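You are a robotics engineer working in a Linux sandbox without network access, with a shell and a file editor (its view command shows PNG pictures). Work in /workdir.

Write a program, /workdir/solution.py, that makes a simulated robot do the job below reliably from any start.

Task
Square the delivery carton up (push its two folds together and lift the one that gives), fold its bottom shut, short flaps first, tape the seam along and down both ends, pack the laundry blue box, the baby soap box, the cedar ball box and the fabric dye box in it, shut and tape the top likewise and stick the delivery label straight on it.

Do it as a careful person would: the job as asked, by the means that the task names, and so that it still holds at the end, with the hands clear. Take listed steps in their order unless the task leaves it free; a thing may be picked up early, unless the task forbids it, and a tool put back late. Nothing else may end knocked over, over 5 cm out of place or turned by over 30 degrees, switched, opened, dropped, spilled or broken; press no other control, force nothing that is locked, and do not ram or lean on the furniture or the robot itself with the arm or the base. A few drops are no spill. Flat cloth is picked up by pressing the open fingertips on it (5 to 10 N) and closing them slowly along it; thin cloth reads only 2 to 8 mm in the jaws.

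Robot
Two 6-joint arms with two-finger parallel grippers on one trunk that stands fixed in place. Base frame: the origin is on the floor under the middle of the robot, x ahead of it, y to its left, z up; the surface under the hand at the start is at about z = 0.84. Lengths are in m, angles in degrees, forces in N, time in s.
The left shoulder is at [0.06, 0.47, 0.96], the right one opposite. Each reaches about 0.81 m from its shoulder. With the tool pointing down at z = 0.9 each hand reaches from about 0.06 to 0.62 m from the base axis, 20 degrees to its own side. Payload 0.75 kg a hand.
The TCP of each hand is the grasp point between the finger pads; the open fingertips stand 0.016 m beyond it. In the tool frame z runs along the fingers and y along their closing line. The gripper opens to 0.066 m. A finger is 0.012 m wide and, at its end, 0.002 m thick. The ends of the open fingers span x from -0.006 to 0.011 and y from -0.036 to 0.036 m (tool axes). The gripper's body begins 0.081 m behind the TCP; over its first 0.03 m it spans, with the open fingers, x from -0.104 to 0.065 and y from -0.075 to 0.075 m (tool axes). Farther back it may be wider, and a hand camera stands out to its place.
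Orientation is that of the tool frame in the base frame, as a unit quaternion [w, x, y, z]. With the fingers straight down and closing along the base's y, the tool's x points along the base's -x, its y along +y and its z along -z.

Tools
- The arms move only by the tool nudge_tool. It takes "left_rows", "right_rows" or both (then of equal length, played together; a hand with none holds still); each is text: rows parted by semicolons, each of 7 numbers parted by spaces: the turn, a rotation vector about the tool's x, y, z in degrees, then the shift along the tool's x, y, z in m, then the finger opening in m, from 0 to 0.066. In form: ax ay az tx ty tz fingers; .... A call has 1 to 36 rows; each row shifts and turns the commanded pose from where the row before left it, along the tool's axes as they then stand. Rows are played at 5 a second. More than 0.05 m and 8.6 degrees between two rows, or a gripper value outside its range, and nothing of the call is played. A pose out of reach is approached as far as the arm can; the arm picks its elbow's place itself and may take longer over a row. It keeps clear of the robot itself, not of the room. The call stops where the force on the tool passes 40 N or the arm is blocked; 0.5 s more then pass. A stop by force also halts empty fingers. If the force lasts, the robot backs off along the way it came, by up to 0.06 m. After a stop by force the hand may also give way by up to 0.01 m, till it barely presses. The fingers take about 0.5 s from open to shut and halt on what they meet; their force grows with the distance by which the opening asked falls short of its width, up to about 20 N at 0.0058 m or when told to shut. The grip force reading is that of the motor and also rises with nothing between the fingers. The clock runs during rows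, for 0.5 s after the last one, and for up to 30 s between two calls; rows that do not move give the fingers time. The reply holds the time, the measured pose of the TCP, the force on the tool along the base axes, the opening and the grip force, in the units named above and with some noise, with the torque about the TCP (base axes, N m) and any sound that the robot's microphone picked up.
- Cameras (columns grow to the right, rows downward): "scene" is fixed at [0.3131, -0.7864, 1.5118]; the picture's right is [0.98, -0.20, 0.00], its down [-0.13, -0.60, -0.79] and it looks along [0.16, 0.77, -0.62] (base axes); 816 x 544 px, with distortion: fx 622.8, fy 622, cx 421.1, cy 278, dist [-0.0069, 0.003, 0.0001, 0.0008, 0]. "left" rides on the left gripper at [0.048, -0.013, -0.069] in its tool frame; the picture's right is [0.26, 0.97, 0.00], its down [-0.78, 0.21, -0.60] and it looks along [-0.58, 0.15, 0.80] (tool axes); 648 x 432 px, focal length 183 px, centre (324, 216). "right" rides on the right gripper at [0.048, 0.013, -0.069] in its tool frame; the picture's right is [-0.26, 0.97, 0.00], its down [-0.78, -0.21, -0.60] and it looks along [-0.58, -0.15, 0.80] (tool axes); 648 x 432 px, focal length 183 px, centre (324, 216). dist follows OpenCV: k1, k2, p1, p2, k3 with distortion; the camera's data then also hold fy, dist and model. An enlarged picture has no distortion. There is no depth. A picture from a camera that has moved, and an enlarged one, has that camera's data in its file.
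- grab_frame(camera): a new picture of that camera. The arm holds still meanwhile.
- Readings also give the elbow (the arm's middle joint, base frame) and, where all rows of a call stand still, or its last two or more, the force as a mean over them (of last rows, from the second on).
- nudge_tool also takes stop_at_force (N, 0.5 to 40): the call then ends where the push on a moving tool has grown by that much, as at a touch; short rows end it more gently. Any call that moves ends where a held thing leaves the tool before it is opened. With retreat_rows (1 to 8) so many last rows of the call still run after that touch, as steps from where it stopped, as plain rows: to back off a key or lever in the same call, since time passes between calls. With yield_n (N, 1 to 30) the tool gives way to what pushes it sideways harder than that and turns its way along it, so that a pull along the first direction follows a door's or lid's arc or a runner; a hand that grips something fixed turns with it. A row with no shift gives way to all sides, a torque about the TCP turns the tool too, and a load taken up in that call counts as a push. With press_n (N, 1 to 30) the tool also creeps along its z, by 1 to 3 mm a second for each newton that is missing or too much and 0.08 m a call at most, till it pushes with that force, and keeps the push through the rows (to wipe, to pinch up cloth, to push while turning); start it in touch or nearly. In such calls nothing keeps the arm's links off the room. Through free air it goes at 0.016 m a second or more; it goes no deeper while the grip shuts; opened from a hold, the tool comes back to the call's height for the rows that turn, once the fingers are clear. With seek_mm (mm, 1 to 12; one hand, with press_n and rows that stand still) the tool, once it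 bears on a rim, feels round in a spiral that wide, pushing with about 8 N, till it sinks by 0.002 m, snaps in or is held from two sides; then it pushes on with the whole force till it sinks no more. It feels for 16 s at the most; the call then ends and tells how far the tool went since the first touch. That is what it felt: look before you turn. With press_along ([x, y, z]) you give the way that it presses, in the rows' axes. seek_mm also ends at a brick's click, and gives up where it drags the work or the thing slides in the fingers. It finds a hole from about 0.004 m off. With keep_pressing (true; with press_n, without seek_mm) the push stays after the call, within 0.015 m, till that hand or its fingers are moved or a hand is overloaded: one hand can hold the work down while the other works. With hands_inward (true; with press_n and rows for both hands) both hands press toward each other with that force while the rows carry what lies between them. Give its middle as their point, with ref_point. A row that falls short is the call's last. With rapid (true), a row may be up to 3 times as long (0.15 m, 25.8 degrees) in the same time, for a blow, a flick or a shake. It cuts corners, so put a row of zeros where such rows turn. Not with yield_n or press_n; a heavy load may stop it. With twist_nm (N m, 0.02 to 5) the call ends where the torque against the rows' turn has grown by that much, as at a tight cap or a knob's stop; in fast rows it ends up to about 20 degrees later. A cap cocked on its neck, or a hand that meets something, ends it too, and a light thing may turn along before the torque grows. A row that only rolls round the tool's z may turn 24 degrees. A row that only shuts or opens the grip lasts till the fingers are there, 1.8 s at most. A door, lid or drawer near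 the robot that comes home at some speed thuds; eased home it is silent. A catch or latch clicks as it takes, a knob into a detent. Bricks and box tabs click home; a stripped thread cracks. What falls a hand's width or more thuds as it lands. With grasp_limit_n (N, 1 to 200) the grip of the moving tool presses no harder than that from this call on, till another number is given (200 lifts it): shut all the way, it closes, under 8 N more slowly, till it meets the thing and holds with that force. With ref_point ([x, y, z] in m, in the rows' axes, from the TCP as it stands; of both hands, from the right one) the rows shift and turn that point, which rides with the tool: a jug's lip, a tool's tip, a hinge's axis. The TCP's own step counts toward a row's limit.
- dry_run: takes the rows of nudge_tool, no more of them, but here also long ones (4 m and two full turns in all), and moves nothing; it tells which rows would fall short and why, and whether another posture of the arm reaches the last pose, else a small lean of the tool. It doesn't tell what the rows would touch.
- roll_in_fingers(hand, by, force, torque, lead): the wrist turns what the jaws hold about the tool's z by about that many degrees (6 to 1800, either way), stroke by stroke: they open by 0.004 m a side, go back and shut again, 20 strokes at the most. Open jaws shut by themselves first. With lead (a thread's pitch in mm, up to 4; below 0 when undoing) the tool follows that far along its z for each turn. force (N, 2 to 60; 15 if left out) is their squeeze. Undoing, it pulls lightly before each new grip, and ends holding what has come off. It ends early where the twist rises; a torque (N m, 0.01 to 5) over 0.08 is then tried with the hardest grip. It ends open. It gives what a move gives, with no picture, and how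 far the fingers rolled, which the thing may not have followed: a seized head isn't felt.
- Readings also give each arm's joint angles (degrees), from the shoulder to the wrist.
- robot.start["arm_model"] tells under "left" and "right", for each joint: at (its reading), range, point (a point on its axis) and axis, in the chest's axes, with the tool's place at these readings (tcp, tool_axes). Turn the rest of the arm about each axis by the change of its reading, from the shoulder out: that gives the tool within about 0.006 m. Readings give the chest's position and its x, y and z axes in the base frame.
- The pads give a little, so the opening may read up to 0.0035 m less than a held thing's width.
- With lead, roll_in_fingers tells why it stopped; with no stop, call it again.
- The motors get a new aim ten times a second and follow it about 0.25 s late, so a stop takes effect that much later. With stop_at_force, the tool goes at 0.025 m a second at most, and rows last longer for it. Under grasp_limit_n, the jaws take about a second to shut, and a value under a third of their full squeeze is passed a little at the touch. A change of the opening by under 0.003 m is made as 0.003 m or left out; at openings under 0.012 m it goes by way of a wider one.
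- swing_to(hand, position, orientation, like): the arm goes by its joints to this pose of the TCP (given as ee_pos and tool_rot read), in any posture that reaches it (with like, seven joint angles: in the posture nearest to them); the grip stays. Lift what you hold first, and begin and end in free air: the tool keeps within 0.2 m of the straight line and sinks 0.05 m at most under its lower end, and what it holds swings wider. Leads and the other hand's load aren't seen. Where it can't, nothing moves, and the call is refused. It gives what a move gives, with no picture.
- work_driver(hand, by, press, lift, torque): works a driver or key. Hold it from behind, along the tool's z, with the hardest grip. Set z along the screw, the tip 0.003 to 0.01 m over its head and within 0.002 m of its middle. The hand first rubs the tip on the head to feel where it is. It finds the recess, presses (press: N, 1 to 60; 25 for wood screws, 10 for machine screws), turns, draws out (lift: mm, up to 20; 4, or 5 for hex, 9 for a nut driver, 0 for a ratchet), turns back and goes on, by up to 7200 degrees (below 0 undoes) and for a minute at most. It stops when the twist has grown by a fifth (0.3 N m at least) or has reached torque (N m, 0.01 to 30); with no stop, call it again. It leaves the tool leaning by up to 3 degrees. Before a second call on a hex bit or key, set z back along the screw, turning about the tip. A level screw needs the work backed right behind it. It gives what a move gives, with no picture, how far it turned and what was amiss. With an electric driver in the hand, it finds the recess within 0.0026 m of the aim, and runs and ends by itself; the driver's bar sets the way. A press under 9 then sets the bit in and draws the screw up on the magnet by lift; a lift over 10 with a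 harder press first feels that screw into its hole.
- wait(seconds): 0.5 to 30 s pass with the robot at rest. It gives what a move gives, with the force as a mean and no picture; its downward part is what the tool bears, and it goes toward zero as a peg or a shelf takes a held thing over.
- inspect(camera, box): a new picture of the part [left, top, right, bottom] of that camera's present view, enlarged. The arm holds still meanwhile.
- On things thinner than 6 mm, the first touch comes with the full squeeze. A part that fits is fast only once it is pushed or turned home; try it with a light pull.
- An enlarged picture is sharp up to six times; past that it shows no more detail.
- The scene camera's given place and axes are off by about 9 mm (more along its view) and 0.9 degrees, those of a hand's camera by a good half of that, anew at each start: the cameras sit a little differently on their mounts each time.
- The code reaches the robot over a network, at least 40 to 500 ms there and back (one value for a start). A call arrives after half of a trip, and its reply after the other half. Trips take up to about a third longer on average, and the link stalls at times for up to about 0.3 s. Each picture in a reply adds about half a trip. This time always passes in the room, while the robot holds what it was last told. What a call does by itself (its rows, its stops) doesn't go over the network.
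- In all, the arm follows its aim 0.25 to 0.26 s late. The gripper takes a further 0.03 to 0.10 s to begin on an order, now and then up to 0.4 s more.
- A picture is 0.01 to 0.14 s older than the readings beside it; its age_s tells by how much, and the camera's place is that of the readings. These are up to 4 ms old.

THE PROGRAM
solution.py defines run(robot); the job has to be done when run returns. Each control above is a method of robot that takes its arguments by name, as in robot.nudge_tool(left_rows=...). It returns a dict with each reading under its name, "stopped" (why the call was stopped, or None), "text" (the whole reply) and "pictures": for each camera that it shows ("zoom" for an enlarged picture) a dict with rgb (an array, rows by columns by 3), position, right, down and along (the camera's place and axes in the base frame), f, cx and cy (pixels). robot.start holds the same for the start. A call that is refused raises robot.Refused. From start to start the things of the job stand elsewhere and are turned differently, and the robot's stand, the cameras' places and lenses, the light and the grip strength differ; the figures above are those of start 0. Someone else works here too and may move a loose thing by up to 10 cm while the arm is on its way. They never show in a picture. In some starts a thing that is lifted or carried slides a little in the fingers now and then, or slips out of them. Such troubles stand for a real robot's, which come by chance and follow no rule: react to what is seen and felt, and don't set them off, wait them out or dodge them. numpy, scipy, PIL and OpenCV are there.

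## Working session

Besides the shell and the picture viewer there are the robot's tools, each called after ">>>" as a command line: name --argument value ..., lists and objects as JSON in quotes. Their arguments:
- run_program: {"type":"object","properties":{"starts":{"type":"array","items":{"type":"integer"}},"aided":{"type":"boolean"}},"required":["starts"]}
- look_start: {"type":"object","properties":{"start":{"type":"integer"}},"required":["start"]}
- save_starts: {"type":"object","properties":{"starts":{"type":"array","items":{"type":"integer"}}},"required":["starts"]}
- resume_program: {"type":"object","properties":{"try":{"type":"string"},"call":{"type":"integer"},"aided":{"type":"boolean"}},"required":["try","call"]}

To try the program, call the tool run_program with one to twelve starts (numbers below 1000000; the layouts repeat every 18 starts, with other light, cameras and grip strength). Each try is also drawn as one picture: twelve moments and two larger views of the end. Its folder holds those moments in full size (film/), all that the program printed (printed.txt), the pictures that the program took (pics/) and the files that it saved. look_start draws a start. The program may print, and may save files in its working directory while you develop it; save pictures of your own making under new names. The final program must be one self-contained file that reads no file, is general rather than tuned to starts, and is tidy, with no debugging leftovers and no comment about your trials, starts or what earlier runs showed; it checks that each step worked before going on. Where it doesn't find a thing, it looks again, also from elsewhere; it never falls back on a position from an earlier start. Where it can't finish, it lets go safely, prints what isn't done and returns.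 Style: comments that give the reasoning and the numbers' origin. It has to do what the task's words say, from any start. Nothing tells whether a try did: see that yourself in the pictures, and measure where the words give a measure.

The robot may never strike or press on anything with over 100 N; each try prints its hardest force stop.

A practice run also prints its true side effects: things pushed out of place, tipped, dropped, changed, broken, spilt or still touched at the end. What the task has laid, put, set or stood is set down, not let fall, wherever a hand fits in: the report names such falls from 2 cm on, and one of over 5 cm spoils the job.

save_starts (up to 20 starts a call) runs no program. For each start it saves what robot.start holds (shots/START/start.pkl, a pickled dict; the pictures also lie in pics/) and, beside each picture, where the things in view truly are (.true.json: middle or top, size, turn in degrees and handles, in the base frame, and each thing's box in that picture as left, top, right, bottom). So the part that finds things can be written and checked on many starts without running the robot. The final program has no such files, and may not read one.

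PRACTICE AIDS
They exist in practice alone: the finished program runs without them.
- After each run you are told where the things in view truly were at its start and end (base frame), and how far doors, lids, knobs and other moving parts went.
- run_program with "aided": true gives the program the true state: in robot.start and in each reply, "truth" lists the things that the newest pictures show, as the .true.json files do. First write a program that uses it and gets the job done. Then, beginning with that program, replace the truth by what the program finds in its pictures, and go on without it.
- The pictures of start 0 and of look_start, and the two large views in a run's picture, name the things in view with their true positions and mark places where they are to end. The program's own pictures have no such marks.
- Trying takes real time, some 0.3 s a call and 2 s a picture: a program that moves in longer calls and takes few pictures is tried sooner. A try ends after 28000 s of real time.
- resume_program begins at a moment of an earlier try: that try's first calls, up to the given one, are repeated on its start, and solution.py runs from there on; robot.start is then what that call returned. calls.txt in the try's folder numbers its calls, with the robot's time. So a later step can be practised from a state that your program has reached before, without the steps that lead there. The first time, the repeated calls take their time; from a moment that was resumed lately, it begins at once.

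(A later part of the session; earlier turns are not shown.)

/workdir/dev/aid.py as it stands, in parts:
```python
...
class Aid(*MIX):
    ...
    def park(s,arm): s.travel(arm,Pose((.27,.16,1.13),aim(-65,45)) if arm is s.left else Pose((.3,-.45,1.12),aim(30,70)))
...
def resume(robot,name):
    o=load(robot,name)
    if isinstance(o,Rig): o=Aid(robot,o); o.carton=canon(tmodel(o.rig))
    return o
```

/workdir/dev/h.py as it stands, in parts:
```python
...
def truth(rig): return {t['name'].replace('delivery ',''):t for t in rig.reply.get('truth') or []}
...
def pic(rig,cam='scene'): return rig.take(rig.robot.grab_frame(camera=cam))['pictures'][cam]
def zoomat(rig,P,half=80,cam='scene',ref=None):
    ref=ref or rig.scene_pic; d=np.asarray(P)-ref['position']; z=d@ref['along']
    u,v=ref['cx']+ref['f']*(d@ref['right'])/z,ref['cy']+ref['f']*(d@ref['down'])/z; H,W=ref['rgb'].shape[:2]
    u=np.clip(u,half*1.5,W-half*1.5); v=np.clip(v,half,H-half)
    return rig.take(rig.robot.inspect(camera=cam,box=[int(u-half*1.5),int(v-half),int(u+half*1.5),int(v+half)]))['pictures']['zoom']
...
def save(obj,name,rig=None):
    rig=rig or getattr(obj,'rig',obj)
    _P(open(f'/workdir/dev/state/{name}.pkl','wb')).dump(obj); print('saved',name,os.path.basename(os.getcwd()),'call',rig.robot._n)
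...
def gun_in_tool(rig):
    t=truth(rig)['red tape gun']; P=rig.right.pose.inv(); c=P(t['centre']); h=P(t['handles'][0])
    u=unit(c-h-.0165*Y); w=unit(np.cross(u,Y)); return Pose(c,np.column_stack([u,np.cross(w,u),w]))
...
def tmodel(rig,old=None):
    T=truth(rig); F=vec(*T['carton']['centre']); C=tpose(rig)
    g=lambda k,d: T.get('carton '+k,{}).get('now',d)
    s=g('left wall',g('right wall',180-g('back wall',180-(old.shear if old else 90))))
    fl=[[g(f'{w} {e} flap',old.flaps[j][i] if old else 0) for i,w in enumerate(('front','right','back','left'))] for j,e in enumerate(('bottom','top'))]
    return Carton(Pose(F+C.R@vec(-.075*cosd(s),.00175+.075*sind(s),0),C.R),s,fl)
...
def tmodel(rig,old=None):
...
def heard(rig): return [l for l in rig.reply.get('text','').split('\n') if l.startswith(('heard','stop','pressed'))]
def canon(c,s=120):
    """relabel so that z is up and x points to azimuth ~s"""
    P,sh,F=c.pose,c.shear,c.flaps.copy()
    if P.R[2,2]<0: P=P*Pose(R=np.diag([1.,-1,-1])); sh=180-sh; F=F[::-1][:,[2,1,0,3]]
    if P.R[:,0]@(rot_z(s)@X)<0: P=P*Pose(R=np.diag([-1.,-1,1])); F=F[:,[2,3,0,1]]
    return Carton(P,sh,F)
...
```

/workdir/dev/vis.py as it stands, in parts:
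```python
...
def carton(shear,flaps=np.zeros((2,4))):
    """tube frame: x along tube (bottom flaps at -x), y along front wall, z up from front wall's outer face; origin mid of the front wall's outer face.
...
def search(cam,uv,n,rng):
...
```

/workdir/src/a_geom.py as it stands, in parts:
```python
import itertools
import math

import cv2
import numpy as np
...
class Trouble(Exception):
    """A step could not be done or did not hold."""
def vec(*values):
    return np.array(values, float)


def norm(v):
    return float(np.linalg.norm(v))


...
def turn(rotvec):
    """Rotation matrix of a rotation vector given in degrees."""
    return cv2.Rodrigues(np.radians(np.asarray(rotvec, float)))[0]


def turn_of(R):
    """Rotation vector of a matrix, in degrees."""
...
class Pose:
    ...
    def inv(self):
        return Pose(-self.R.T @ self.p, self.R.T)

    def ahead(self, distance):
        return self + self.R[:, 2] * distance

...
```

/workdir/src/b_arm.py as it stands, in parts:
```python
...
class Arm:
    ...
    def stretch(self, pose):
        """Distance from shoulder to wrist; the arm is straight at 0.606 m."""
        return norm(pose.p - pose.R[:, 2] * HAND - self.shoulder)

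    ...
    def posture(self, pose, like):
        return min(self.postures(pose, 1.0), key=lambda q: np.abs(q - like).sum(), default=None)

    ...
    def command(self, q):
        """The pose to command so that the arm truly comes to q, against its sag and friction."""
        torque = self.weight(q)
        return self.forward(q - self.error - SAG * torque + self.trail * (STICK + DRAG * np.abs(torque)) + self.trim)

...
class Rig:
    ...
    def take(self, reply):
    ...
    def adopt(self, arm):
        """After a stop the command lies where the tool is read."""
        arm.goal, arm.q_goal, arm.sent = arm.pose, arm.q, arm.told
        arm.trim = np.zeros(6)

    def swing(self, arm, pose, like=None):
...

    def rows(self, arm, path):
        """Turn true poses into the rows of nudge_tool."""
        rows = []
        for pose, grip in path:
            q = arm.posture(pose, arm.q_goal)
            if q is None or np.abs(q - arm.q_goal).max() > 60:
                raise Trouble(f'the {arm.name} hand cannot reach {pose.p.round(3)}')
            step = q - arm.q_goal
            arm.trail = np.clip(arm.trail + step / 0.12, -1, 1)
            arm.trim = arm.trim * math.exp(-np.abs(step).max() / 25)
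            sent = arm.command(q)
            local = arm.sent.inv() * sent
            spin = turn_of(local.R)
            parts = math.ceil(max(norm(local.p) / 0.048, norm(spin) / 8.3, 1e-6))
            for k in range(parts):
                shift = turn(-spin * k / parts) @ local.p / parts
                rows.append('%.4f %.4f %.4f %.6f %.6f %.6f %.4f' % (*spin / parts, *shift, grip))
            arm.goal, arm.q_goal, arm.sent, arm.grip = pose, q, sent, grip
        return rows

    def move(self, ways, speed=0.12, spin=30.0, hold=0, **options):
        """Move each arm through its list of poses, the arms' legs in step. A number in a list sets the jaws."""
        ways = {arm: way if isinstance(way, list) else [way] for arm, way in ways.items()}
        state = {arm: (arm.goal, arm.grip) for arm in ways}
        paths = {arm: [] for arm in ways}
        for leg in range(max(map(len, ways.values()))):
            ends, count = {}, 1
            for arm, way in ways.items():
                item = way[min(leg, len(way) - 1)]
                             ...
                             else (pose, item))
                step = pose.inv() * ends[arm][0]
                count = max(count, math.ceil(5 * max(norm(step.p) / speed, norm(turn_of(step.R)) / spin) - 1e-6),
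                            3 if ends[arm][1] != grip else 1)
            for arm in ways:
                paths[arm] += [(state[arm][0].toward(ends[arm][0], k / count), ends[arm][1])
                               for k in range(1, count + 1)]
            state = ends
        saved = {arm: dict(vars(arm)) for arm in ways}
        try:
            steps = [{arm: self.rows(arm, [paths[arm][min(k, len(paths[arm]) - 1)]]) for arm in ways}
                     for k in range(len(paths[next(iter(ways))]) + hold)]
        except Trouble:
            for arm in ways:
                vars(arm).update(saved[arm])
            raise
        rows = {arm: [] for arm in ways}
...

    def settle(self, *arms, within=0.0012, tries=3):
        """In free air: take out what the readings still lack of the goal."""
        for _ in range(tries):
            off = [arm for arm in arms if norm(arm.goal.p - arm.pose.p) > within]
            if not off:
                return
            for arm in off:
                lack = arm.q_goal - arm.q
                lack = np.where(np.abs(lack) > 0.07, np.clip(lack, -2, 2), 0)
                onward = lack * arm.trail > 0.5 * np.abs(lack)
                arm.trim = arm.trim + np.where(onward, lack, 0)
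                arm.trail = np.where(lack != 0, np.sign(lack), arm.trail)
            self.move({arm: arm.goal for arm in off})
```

```bash
cd /workdir; grep -rh "stopped" runs/*/printed.txt | sed 's/[0-9][0-9.]*/N/g' | sort | uniq -c | sort -rn | head -8
python3 - <<'EOF'
s=open('/workdir/src/b_arm.py').read()
a=s.index("        saved = {arm: dict(vars(arm))"); b=s.index("    def settle")
s=s[:a]+'''        steps = [{arm: paths[arm][k] for arm in ways} for k in range(len(paths[next(iter(ways))]))]
        steps += steps[-1:] * hold
        for _ in range(4):
            done, stop = self.play(steps, options)
            if not stop:
                return
            # A flap that slides off a finger is also told as a held thing leaving; that is no reason to end.
            if 'left the tool' not in stop or any(arm.load for arm in ways):
                break
            steps = steps[done:]
        raise Trouble(f'a move was stopped: {stop}')

    def play(self, steps, options):
        """Send the steps, 36 rows a call. Returns how many were done, and why the rest was not."""
        arms = list(steps[0])
        saved = [dict(vars(arm)) for arm in arms]
        rows, owner = {arm: [] for arm in arms}, []
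        try:
            for index, step in enumerate(steps):
                some = {arm: self.rows(arm, *step[arm]) for arm in arms}
                count = max(map(len, some.values()))
                owner += [index] * count
                for arm in arms:
                    rows[arm] += some[arm] + ['0 0 0 0 0 0 %.4f' % arm.grip] * (count - len(some[arm]))
        except Trouble:
            for arm, state in zip(arms, saved):
                vars(arm).update(state)
            raise
        for first in range(0, len(owner), 36):
            text = {arm.name + '_rows': '; '.join(rows[arm][first:first + 36]) for arm in arms}
            stop = self.take(self.robot.nudge_tool(**text, **options))['stopped']
            if stop:
                row = re.search(r'row (\\d+)', stop)
                done = owner[min(first + (int(row[1]) - 1 if row else 0), len(owner) - 1)]
                for arm in arms:
                    self.adopt(arm)
                    arm.grip = steps[done][arm][1]
                return done, stop
        return len(steps), None

'''+s[b:]
a=s.index("    def rows(self"); b=s.index("    def move(self")
s=s[:a]+'''    def rows(self, arm, pose, grip):
        """The rows of nudge_tool that take an arm on to a true pose."""
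        q = arm.posture(pose, arm.q_goal)
        if q is None or np.abs(q - arm.q_goal).max() > 60:
            raise Trouble(f'the {arm.name} hand cannot reach {pose.p.round(3)}')
        step = q - arm.q_goal
        arm.trail = np.clip(arm.trail + step / 0.12, -1, 1)
        arm.trim = arm.trim * math.exp(-np.abs(step).max() / 25)
        sent = arm.command(q)
        local = arm.sent.inv() * sent
        arm.goal, arm.q_goal, arm.sent, arm.grip = pose, q, sent, grip
        spin = turn_of(local.R)
        parts = math.ceil(max(norm(local.p) / 0.048, norm(spin) / 8.3, 1e-6))
        return ['%.4f %.4f %.4f %.6f %.6f %.6f %.4f' % (*spin / parts, *turn(-spin * k / parts) @ local.p / parts, grip)
                for k in range(parts)]

'''+s[b:]
open('/workdir/src/b_arm.py','w').write(s)
s=open('/workdir/src/a_geom.py').read()
s=s.replace("import math\n","import math\nimport re\n")
open('/workdir/src/a_geom.py','w').write(s)
EOF
python3 dev/dry.py
```

```text
      6     raise Trouble(f'a move was stopped: {reply["stopped"]}')
      4 a_geom.Trouble: a move was stopped: stopped in row N (right hand): the force on the tool passed its limit at N N (the readings are from after the stop); the commanded pose is now the measured one
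      2 a_geom.Trouble: a move was stopped: stopped in row N (right hand): the held thing left the tool; the commanded pose is now the measured one
      1 dict_keys(['stopped', 'text', 't', 'left_ee_pos', 'left_tool_rot', 'left_contact_force', 'left_torque', 'left_opening', 'left_grip_force', 'left_joint angles', 'left_elbow', 'right_ee_pos', 'right_tool_rot', 'right_contact_force', 'right_torque', 'right_opening', 'right_grip_force', 'right_joint angles', 'right_elbow', "right joints allow a turn about the tool's z of", 'chest position', 'chest axes', 'truth', 'pictures'])
      1 dict_keys(['stopped', 'text', 'N times; it has an f, cx and cy of its own', 'truth', 'pictures']) dict_keys(['position', 'right', 'down', 'along', 'f', 'cx', 'cy', 'age_s', 'rgb'])
      1 ['stopped', 'text', 't', 'left_ee_pos', 'left_tool_rot', 'left_contact_force', 'left_torque', 'left_opening', 'left_grip_force', 'left_joint angles', 'left_elbow', 'right_ee_pos', 'right_tool_rot', 'right_contact_force', 'right_torque', 'right_opening', 'right_grip_force', 'right_joint angles', 'right_elbow', 'chest position', 'chest axes', 'taken', 'truth', 'pictures', 'arm_model']
      1 STOPPED: stopped in row N (right hand): the force on the tool changed by as much as was asked; the commanded pose now lies on the row's line, as far along as the tool got
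      1 STOPPED: stopped in row N (left hand): the force on the tool changed by as much as was asked; the commanded pose now lies on the row's line, as far along as the tool got
dry ok
```

>>> resume_program --try "056_start0" --call 56 --aided true

```text
start 0: the program ran to its end; ended at 238 s after 67 calls; force stops 0; side effects: pc carton back bottom is still touched; pc carton front bottom is still touched; pc gun is still touched; picture: runs/061_start0/film.png
truly, at the start (base frame, m): laundry blue box middle [0.439, 0.193, 0.869], turned -89.0 degrees; delivery carton inside top [0.4, -0.115, 0.918], turned -90.0 degrees; baby soap box middle [0.442, 0.083, 0.868], turned -89.0 degrees; cedar ball box middle [0.354, 0.191, 0.87], turned -89.0 degrees; fabric dye box middle [0.357, 0.081, 0.867], turned -89.0 degrees; delivery label middle [0.566, 0.141, 0.926], turned -89.0 degrees; delivery carton left bottom flap middle [0.36, -0.08, 0.848], turned to 0.0 degrees (shut 90.0, open 0.0); goods board middle [0.486, 0.139, 0.845], turned -89.0 degrees; delivery carton front bottom flap middle [0.356, -0.115, 0.842], turned to 0.0 degrees (shut 90.0, open 0.0); delivery carton left wall middle [0.445, -0.08, 0.848], turned to 2.0 degrees (shut 90.0, open 0.0); delivery carton back bottom flap middle [0.356, -0.265, 0.851], turned to 0.0 degrees (shut 90.0, open 0.0); label feeder middle [0.592, 0.142, 0.888], turned -89.0 degrees; delivery carton right bottom flap middle [0.36, -0.3, 0.844], turned to -0.0 degrees (shut 90.0, open 0.0); delivery carton back wall middle [0.445, -0.265, 0.851], turned to 178.0 degrees (shut 90.0, open 0.0); delivery carton left top flap middle [0.53, -0.08, 0.848], turned to 0.0 degrees (shut 90.0,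 open 0.0); delivery carton front top flap middle [0.534, -0.115, 0.842], turned to 0.0 degrees (shut 90.0, open 0.0)
truly, at the end (base frame, m): delivery carton middle [0.44, -0.149, 0.966], turned 124.0 degrees; laundry blue box middle [0.439, 0.193, 0.869], turned -89.0 degrees; delivery carton inside top [0.376, -0.192, 1.011], turned 124.0 degrees; baby soap box middle [0.442, 0.084, 0.868], turned -88.0 degrees; cedar ball box middle [0.354, 0.191, 0.87], turned -89.0 degrees; fabric dye box middle [0.357, 0.081, 0.867], turned -89.0 degrees; delivery label middle [0.566, 0.141, 0.926], turned -89.0 degrees; delivery carton right bottom flap middle [0.332, -0.129, 1.013], turned to 90.0 degrees (shut 90.0, open 0.0); delivery carton back bottom flap middle [0.341, -0.209, 1.017], turned to 90.3 degrees (shut 90.0, open 0.0); delivery carton front bottom flap middle [0.408, -0.17, 1.017], turned to 90.3 degrees (shut 90.0, open 0.0); delivery carton right wall middle [0.312, -0.097, 0.966], turned to 87.7 degrees (shut 90.0, open 0.0); red tape gun middle [0.545, -0.445, 1.035], turned 127.0 degrees; delivery carton back wall middle [0.309, -0.23, 0.966], turned to 92.3 degrees (shut 90.0, open 0.0); delivery carton left bottom flap middle [0.417, -0.25, 1.013], turned to 90.0 degrees (shut 90.0, open 0.0); delivery carton right top flap middle [0.312, -0.097, 0.881], turned to -0.0 degrees (shut 90.0, open 0.0); delivery carton back top flap middle [0.31, -0.229, 0.878], turned to 1.5 degrees (shut 90.0, open 0.0)
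truly, parts that move: delivery carton left bottom flap turns from 90 (shut) to 0 (open) degrees: 0 at the start, 0 to 164.5 on the way, 90 at the end; delivery carton front bottom flap turns from 90 (shut) to 0 (open) degrees: 0 at the start, 0 to 90.3 on the way, 90.3 at the end; delivery carton left wall turns from 90 (shut) to 0 (open) degrees: 2 at the start, 2 to 88.6 on the way, 87.7 at the end; delivery carton back bottom flap turns from 90 (shut) to 0 (open) degrees: 0 at the start, 0 to 90.3 on the way, 90.3 at the end; delivery carton right bottom flap turns from 90 (shut) to 0 (open) degrees: -0 at the start, -0 to 145.9 on the way, 90 at the end; delivery carton back wall turns from 90 (shut) to 0 (open) degrees: 178 at the start, 91.4 to 178 on the way, 92.3 at the end; delivery carton left top flap turns from 90 (shut) to 0 (open) degrees: 0 at the start, 0 to 1.2 on the way, 1.1 at the end; delivery carton front top flap turns from 90 (shut) to 0 (open) degrees: 0 at the start, -2.3 to 1.3 on the way, 0.2 at the end
short n=8 C=[ 0.379 -0.181  0.966] s=121.1 tilt=0 sh=92 up=[  0 109   1 110.] dn=[ 0  1 -1 -0.]
       l [2. 0. 9.] F9 op66 r [1. 2. 4.] F10 op66
shorts n=13 C=[ 0.379 -0.181  0.966] s=121.2 tilt=0 sh=92 up=[ 0 67  1 68.] dn=[ 0  1 -1 -0.]
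       l [ 1. -1. -0.] F10 op66 r [ 2. -0. -1.] F15 op66
astride n=17 C=[ 0.374 -0.185  0.967] s=124.1 tilt=0 sh=92 up=[  0 164   1  68.] dn=[ 0  1 -0 -0.]
       l [-0.  1. -3.] F2 op66 r [-0. -1.  2.] F13 op10
creased n=20 C=[ 0.378 -0.191  0.966] s=124.2 tilt=0 sh=92 up=[ 0 88  1 68.] dn=[ 0  1 -0 -0.]
       l [-0.  1. -2.] F2 op66 r [ 1. -1.  7.] F8 op66
astride n=22 C=[ 0.376 -0.187  0.969] s=123.9 tilt=1 sh=93 up=[  0  88   1 143.] dn=[ 1  1  0 -0.]
       l [-0.  1. -2.] F1 op66 r [1. 1. 6.] F8 op18
creased n=25 C=[ 0.376 -0.187  0.966] s=124.6 tilt=0 sh=93 up=[ 0 88  1 93.] dn=[ 1  1  0 -0.]
       l [-0.  1. -3.] F0 op66 r [ 1. -1. -1.] F8 op66
long 15 n=35 C=[ 0.377 -0.187  0.966] s=124.7 tilt=0 sh=93 up=[10 88 14 93.] dn=[ 1  1  0 -0.]
       l [15.  9.  4.] F13 op0 r [-4. -0.  1.] F15 op66
long 45 n=36 C=[ 0.374 -0.19   0.966] s=124.1 tilt=0 sh=92 up=[39 88 48 89.] dn=[-1  1  3 -0.]
       l [15.  8. 15.] F14 op0 r [-2.  1.  3.] F14 op66
long 92 n=37 C=[ 0.372 -0.191  0.966] s=124.1 tilt=0 sh=92 up=[90 90 90 90.] dn=[-2  1  4 -0.]
       l [-1. -2. 23.] F12 op0 r [1. 1. 9.] F11 op66
longs n=42 C=[ 0.375 -0.189  0.966] s=124.0 tilt=0 sh=92 up=[53 89 53 89.] dn=[-2  1  2 -0.]
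       l [ 0. -1. -1.] F10 op0 r [-2.  0.  1.] F7 op66
saved creased 061_start0 call 42
slid gun [0.325, -0.47, 0.88] 4.0 0 in tool: c [-53.  17.  -5.] h [41. -1. -5.] op 0.0218
shut gun [0.325, -0.471, 0.88] 5.0 0 in tool: c [-73.  17. -42.] h [ 21.  -1. -42.] op 0.0139
held n=65 C=[ 0.374 -0.19   0.966] s=124.0 tilt=0 sh=92 up=[90 90 90 90.] dn=[-2  1  2 -0.]
       l [-1. -5. 45.] F29 op37 r [-0. -1.  2.] F8 op14
hang gun [0.545, -0.445, 1.035] 127.0 92 in tool: c [-76.  22. -31.] h [ 16.   2. -48.] op 0.0137
ready n=68 C=[ 0.374 -0.19   0.966] s=124.0 tilt=0 sh=92 up=[90 90 90 90.] dn=[-2  1  2 -0.]
       l [-1. -5. 45.] F25 op37 r [ 4. -1.  1.] F4 op14
[-15.63  14.17  96.97  93.51  57.39 116.35]
saved ready 061_start0 call 68
```

```bash
cd /workdir
python3 - <<'EOF'
s=open('/workdir/src/b_arm.py').read()
s=s.replace('''        """After a stop the command lies where the tool is read."""
        arm.goal, arm.q_goal, arm.sent = arm.pose, arm.q, arm.told
        arm.trim = np.zeros(6)
''','''        """After a stop the command is not known; it is taken to be the one that holds the arm where it is."""
        arm.trail, arm.trim = np.zeros(6), np.zeros(6)
        arm.goal, arm.q_goal, arm.sent = arm.pose, arm.q, arm.command(arm.q)
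''')
open('/workdir/src/b_arm.py','w').write(s)
EOF
cat > solution.py <<'EOF'
import sys; sys.path.insert(0,'/workdir/dev')
from aid import *
def run(robot):
    j=resume(robot,'ready'); g=j.rig; L,R=g.arms; T=j.roller
    G=j.gun_in_hand=gun_in_tool(g); j.carton=canon(tmodel(g)); C0=j.carton.pose
    def look(tag):
        c=canon(tmodel(g)); Gn=gun_in_tool(g) if 'red tape gun' in truth(g) else G; ro=c.pose.inv()((R.pose*Gn)(ROLLER))-vec(0,0,LID); d=C0.inv()*c.pose
        print(tag,'dC',(d.p*1000).round(),turn_of(d.R).round(),'roller',(ro*1000).round(),'gun',turn_of(Gn.R@G.R.T).round(),c.flaps[1,::2].round(),'st%.3f'%R.stretch(R.goal),'q5 %.0f'%R.q[4],[h[7:] for h in heard(g)])
    g.move({R:T(-END-.015,LID-.062,-90,-48,0)},speed=.05); look('near')
    g.move({R:T(-END,LID-.062,-90,-48,5)},speed=.03); look('on')
    for z in (-.04,-.02,0): g.move({R:T(-END,LID+z,-90,-48,5)},speed=.04); look(f'wall {z}')
    for n,lam in ((-60,-28),(-30,-5),(0,18)): g.move({R:T(-END,LID,n,lam,5)},speed=.06); look(f'corner {n}')
    for x in (-.06,-.005): g.move({R:T(x,LID,0,18,5)},speed=.05); look(f'top {x}')
    g.move({L:[L.pose+.0*Z,L.pose.ahead(-.05)+.04*Z]},speed=.06); look('left off')
    j.park(L); pic(g,'left'); save(j,'half')
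    for x,lam in ((.05,35),(END,55)): g.move({R:T(x,LID,0,lam,5)},speed=.05); look(f'top {x}')
    save(j,'end')
    for n,lam in ((0,68),(30,72),(60,78),(90,85)): g.move({R:T(END,LID,n,lam,3)},speed=.05); look(f'corner {n}')
    for z in (-.02,-.04,-.062): g.move({R:T(END,LID+z,90,85,3)},speed=.03); look(f'wall {z}')
    pic(g,'left'); zoomat(g,C0((0,0,0)),110)
EOF
python3 dev/dry.py
```

```text
DRY FAIL Trouble('the right hand cannot reach [ 0.447 -0.222  1.232]') [('solution.py', 13), ('b_arm.py', 239), ('b_arm.py', 255), ('b_arm.py', 205)]
[array([-68.,  35.,  66.,  22.,  28., -27.]), array([ 32., -18., 107.,  -1.,  11., 167.])]
```

>>> resume_program --try "061_start0" --call 123 --aided true

```text
start 0: the program crashed; ended at 250 s after 8 calls; force stops 0; side effects: pc carton back bottom is still touched; pc carton front bottom is still touched; pc gun is still touched; picture: runs/062_start0/film.png
truly, at the start (base frame, m): laundry blue box middle [0.439, 0.193, 0.869], turned -89.0 degrees; delivery carton inside top [0.4, -0.115, 0.918], turned -90.0 degrees; baby soap box middle [0.442, 0.083, 0.868], turned -89.0 degrees; cedar ball box middle [0.354, 0.191, 0.87], turned -89.0 degrees; fabric dye box middle [0.357, 0.081, 0.867], turned -89.0 degrees; delivery label middle [0.566, 0.141, 0.926], turned -89.0 degrees; delivery carton left bottom flap middle [0.36, -0.08, 0.848], turned to 0.0 degrees (shut 90.0, open 0.0); goods board middle [0.486, 0.139, 0.845], turned -89.0 degrees; delivery carton front bottom flap middle [0.356, -0.115, 0.842], turned to 0.0 degrees (shut 90.0, open 0.0); delivery carton left wall middle [0.445, -0.08, 0.848], turned to 2.0 degrees (shut 90.0, open 0.0); delivery carton back bottom flap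 middle [0.356, -0.265, 0.851], turned to 0.0 degrees (shut 90.0, open 0.0); label feeder middle [0.592, 0.142, 0.888], turned -89.0 degrees; delivery carton right bottom flap middle [0.36, -0.3, 0.844], turned to -0.0 degrees (shut 90.0, open 0.0); delivery carton back wall middle [0.445, -0.265, 0.851], turned to 178.0 degrees (shut 90.0, open 0.0); delivery carton left top flap middle [0.53, -0.08, 0.848], turned to 0.0 degrees (shut 90.0, open 0.0); delivery carton front top flap middle [0.534, -0.115, 0.842], turned to 0.0 degrees (shut 90.0, open 0.0)
truly, at the end (base frame, m): delivery carton middle [0.44, -0.148, 0.966], turned 124.0 degrees; laundry blue box middle [0.439, 0.193, 0.869], turned -89.0 degrees; delivery carton inside top [0.376, -0.191, 1.011], turned 124.0 degrees; baby soap box middle [0.442, 0.084, 0.868], turned -88.0 degrees; cedar ball box middle [0.354, 0.191, 0.87], turned -89.0 degrees; fabric dye box middle [0.357, 0.081, 0.867], turned -89.0 degrees; delivery label middle [0.566, 0.141, 0.926], turned -89.0 degrees; delivery carton right bottom flap middle [0.332, -0.129, 1.013], turned to 90.2 degrees (shut 90.0, open 0.0); delivery carton back bottom flap middle [0.341, -0.208, 1.017], turned to 90.3 degrees (shut 90.0, open 0.0); delivery carton front bottom flap middle [0.408, -0.17, 1.017], turned to 90.3 degrees (shut 90.0, open 0.0); delivery carton right wall middle [0.312, -0.096, 0.966], turned to 87.7 degrees (shut 90.0, open 0.0); red tape gun middle [0.436, -0.28, 1.18], turned -59.0 degrees; delivery carton back wall middle [0.31, -0.23, 0.966], turned to 92.3 degrees (shut 90.0, open 0.0); delivery carton left bottom flap middle [0.417, -0.249, 1.013], turned to 90.1 degrees (shut 90.0, open 0.0); delivery carton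 right top flap middle [0.312, -0.096, 0.881], turned to -0.0 degrees (shut 90.0, open 0.0); delivery carton back top flap middle [0.31, -0.229, 0.878], turned to 1.4 degrees (shut 90.0, open 0.0)
truly, parts that move: delivery carton left bottom flap turns from 90 (shut) to 0 (open) degrees: 0 at the start, 0 to 164.5 on the way, 90.1 at the end; delivery carton front bottom flap turns from 90 (shut) to 0 (open) degrees: 0 at the start, 0 to 90.3 on the way, 90.3 at the end; delivery carton left wall turns from 90 (shut) to 0 (open) degrees: 2 at the start, 2 to 88.6 on the way, 87.7 at the end; delivery carton back bottom flap turns from 90 (shut) to 0 (open) degrees: 0 at the start, 0 to 90.3 on the way, 90.3 at the end; delivery carton right bottom flap turns from 90 (shut) to 0 (open) degrees: -0 at the start, -0 to 145.9 on the way, 90.2 at the end; delivery carton back wall turns from 90 (shut) to 0 (open) degrees: 178 at the start, 91.4 to 178 on the way, 92.3 at the end; delivery carton left top flap turns from 90 (shut) to 0 (open) degrees: 0 at the start, 0 to 1.2 on the way, 1.1 at the end; delivery carton front top flap turns from 90 (shut) to 0 (open) degrees: 0 at the start, -2.3 to 1.3 on the way, 0.2 at the end
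near dC [0. 0. 0.] [0. 0. 0.] roller [-143.    1.  -63.] gun [0. 0. 1.] [90. 90.] st0.417 q5 57 []
on dC [ 0. -0.  0.] [ 0.  0. -0.] roller [-128.   -2.  -61.] gun [-0.  0. -2.] [90. 90.] st0.403 q5 56 []
wall -0.04 dC [ 0. -0. -0.] [-0. -0. -0.] roller [-128.   -3.  -45.] gun [-0.  1. -2.] [90. 90.] st0.411 q5 55 ['rip']
wall -0.02 dC [ 0. -0. -0.] [-0. -0. -0.] roller [-128.   -3.  -25.] gun [-0.  1. -2.] [90. 90.] st0.419 q5 54 []
wall 0 dC [ 0. -0.  0.] [-0.  0. -0.] roller [-128.   -2.   -7.] gun [-0.  1. -2.] [90. 90.] st0.428 q5 54 ['rip']
corner -60 dC [ 0. -0.  0.] [-0. -0.  0.] roller [-109.   -1.   10.] gun [0. 0. 0.] [90. 90.] st0.429 q5 44 ['rip']
corner -30 dC [ 0. -0.  0.] [-0. -0.  0.] roller [-99.   1.  12.] gun [ 0. -1.  1.] [90. 90.] st0.422 q5 27 []
corner 0 dC [ 0. -0.  0.] [-0. -0.  0.] roller [-97.   0.  12.] gun [ 0. -1.  2.] [90. 90.] st0.409 q5 11 ['rip']
Traceback (most recent call last):
  File "solution.py", line 13, in run
    for x in (-.06,-.005): g.move({R:T(x,LID,0,18,5)},speed=.05); look(f'top {x}')
                           ~~~~~~^^^^^^^^^^^^^^^^^^^^^^^^^^^^^^^
  File "/workdir/src/b_arm.py", line 239, in move
    done, stop = self.play(steps, options)
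                 ~~~~~~~~~^^^^^^^^^^^^^^^^
  File "/workdir/src/b_arm.py", line 255, in play
    some = {arm: self.rows(arm, *step[arm]) for arm in arms}
                 ~~~~~~~~~^^^^^^^^^^^^^^^^^
  File "/workdir/src/b_arm.py", line 205, in rows
    raise Trouble(f'the {arm.name} hand cannot reach {pose.p.round(3)}')
a_geom.Trouble: the right hand cannot reach [ 0.449 -0.221  1.235]
```

```bash
cd /workdir; ls -la src dev dev/state; wc -l src/*.py dev/*.py
```

```text
dev:
total 856
drwxr-xr-x 4 agent agent   4096 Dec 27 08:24 .
drwxr-xr-x 8 agent agent   4096 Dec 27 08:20 ..
drwxr-xr-x 2 agent agent   4096 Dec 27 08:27 __pycache__
-rw-r--r-- 1 agent agent   1365 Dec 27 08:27 aid.py
-rw-r--r-- 1 agent agent   1145 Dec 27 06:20 cal1.py
-rw-r--r-- 1 agent agent   2535 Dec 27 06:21 cal2.py
-rw-r--r-- 1 agent agent   1446 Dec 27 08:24 dry.py
-rw-r--r-- 1 agent agent   8087 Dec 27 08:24 h.py
-rw-r--r-- 1 agent agent    739 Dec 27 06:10 kin.py
-rw-r--r-- 1 agent agent   7914 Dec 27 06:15 lib.py
-rw-r--r-- 1 agent agent   1049 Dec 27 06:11 mont.py
-rw-r--r-- 1 agent agent 797514 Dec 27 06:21 obs.pkl
-rw-r--r-- 1 agent agent   1114 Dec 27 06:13 rect.py
-rw-r--r-- 1 agent agent   1718 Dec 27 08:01 search1.py
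drwxr-xr-x 2 agent agent   4096 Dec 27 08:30 state
-rw-r--r-- 1 agent agent   1000 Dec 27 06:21 sysid.py
-rw-r--r-- 1 agent agent   5866 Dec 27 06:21 vis.py

dev/state:
total 72116
drwxr-xr-x 2 agent agent    4096 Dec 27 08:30 .
drwxr-xr-x 4 agent agent    4096 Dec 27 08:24 ..
-rw-r--r-- 1 agent agent 2683483 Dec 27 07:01 bent.pkl
-rw-r--r-- 1 agent agent 2685791 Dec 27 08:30 creased.pkl
-rw-r--r-- 1 agent agent 2683293 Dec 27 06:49 folds.pkl
-rw-r--r-- 1 agent agent 2684123 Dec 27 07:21 gun1.pkl
-rw-r--r-- 1 agent agent 1352862 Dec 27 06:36 gun_deep.pkl
-rw-r--r-- 1 agent agent 2683365 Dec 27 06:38 gun_hang.pkl
-rw-r--r-- 1 agent agent 1352797 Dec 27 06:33 gun_open.pkl
-rw-r--r-- 1 agent agent 1353300 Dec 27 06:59 held.pkl
-rw-r--r-- 1 agent agent 2683799 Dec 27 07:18 longs.pkl
-rw-r--r-- 1 agent agent 2683841 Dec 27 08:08 longs120.pkl
-rw-r--r-- 1 agent agent 2683799 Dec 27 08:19 longs120b.pkl
-rw-r--r-- 1 agent agent 1353017 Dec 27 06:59 near.pkl
-rw-r--r-- 1 agent agent 2683547 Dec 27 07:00 pinch.pkl
-rw-r--r-- 1 agent agent 2688144 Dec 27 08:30 ready.pkl
-rw-r--r-- 1 agent agent 2683843 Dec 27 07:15 shorts.pkl
-rw-r--r-- 1 agent agent 2683800 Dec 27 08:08 shorts120.pkl
-rw-r--r-- 1 agent agent 2684020 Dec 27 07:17 shorts2.pkl
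-rw-r--r-- 1 agent agent 2683867 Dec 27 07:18 shorts3.pkl
-rw-r--r-- 1 agent agent 2683433 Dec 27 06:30 sq105.pkl
-rw-r--r-- 1 agent agent     471 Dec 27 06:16 sq110.pkl
-rw-r--r-- 1 agent agent 2683389 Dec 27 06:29 sq45.pkl
-rw-r--r-- 1 agent agent 2683336 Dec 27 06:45 square.pkl
-rw-r--r-- 1 agent agent 2683798 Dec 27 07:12 stood.pkl
-rw-r--r-- 1 agent agent 2683799 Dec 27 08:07 stood120.pkl
-rw-r--r-- 1 agent agent 2192045 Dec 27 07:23 tape1.pkl
-rw-r--r-- 1 agent agent 2683871 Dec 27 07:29 tape2.pkl
-rw-r--r-- 1 agent agent 2678946 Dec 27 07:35 tape3.pkl
-rw-r--r-- 1 agent agent 1353050 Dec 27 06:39 tape_flat.pkl
-rw-r--r-- 1 agent agent 2191680 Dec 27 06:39 tape_flat2.pkl
-rw-r--r-- 1 agent agent 1353030 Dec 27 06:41 tape_flat3.pkl
-rw-r--r-- 1 agent agent 2683480 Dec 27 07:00 turned.pkl
-rw-r--r-- 1 agent agent 2191515 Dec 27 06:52 wedge.pkl

src:
total 56
drwxr-xr-x 3 agent agent  4096 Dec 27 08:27 .
drwxr-xr-x 8 agent agent  4096 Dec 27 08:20 ..
drwxr-xr-x 2 agent agent  4096 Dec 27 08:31 __pycache__
-rw-r--r-- 1 agent agent  4868 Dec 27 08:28 a_geom.py
-rw-r--r-- 1 agent agent 15129 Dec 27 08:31 b_arm.py
-rw-r--r-- 1 agent agent  3731 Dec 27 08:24 c_things.py
-rw-r--r-- 1 agent agent  3973 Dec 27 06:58 d_ways.py
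-rw-r--r-- 1 agent agent  4866 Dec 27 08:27 m_close.py
-rw-r--r-- 1 agent agent  2082 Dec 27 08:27 n_tape.py
  168 src/a_geom.py
  288 src/b_arm.py
   69 src/c_things.py
   75 src/d_ways.py
   95 src/m_close.py
   40 src/n_tape.py
   22 dev/aid.py
   20 dev/cal1.py
   33 dev/cal2.py
   33 dev/dry.py
  116 dev/h.py
   16 dev/kin.py
  145 dev/lib.py
   14 dev/mont.py
   18 dev/rect.py
   27 dev/search1.py
   21 dev/sysid.py
   95 dev/vis.py
 1295 total
```

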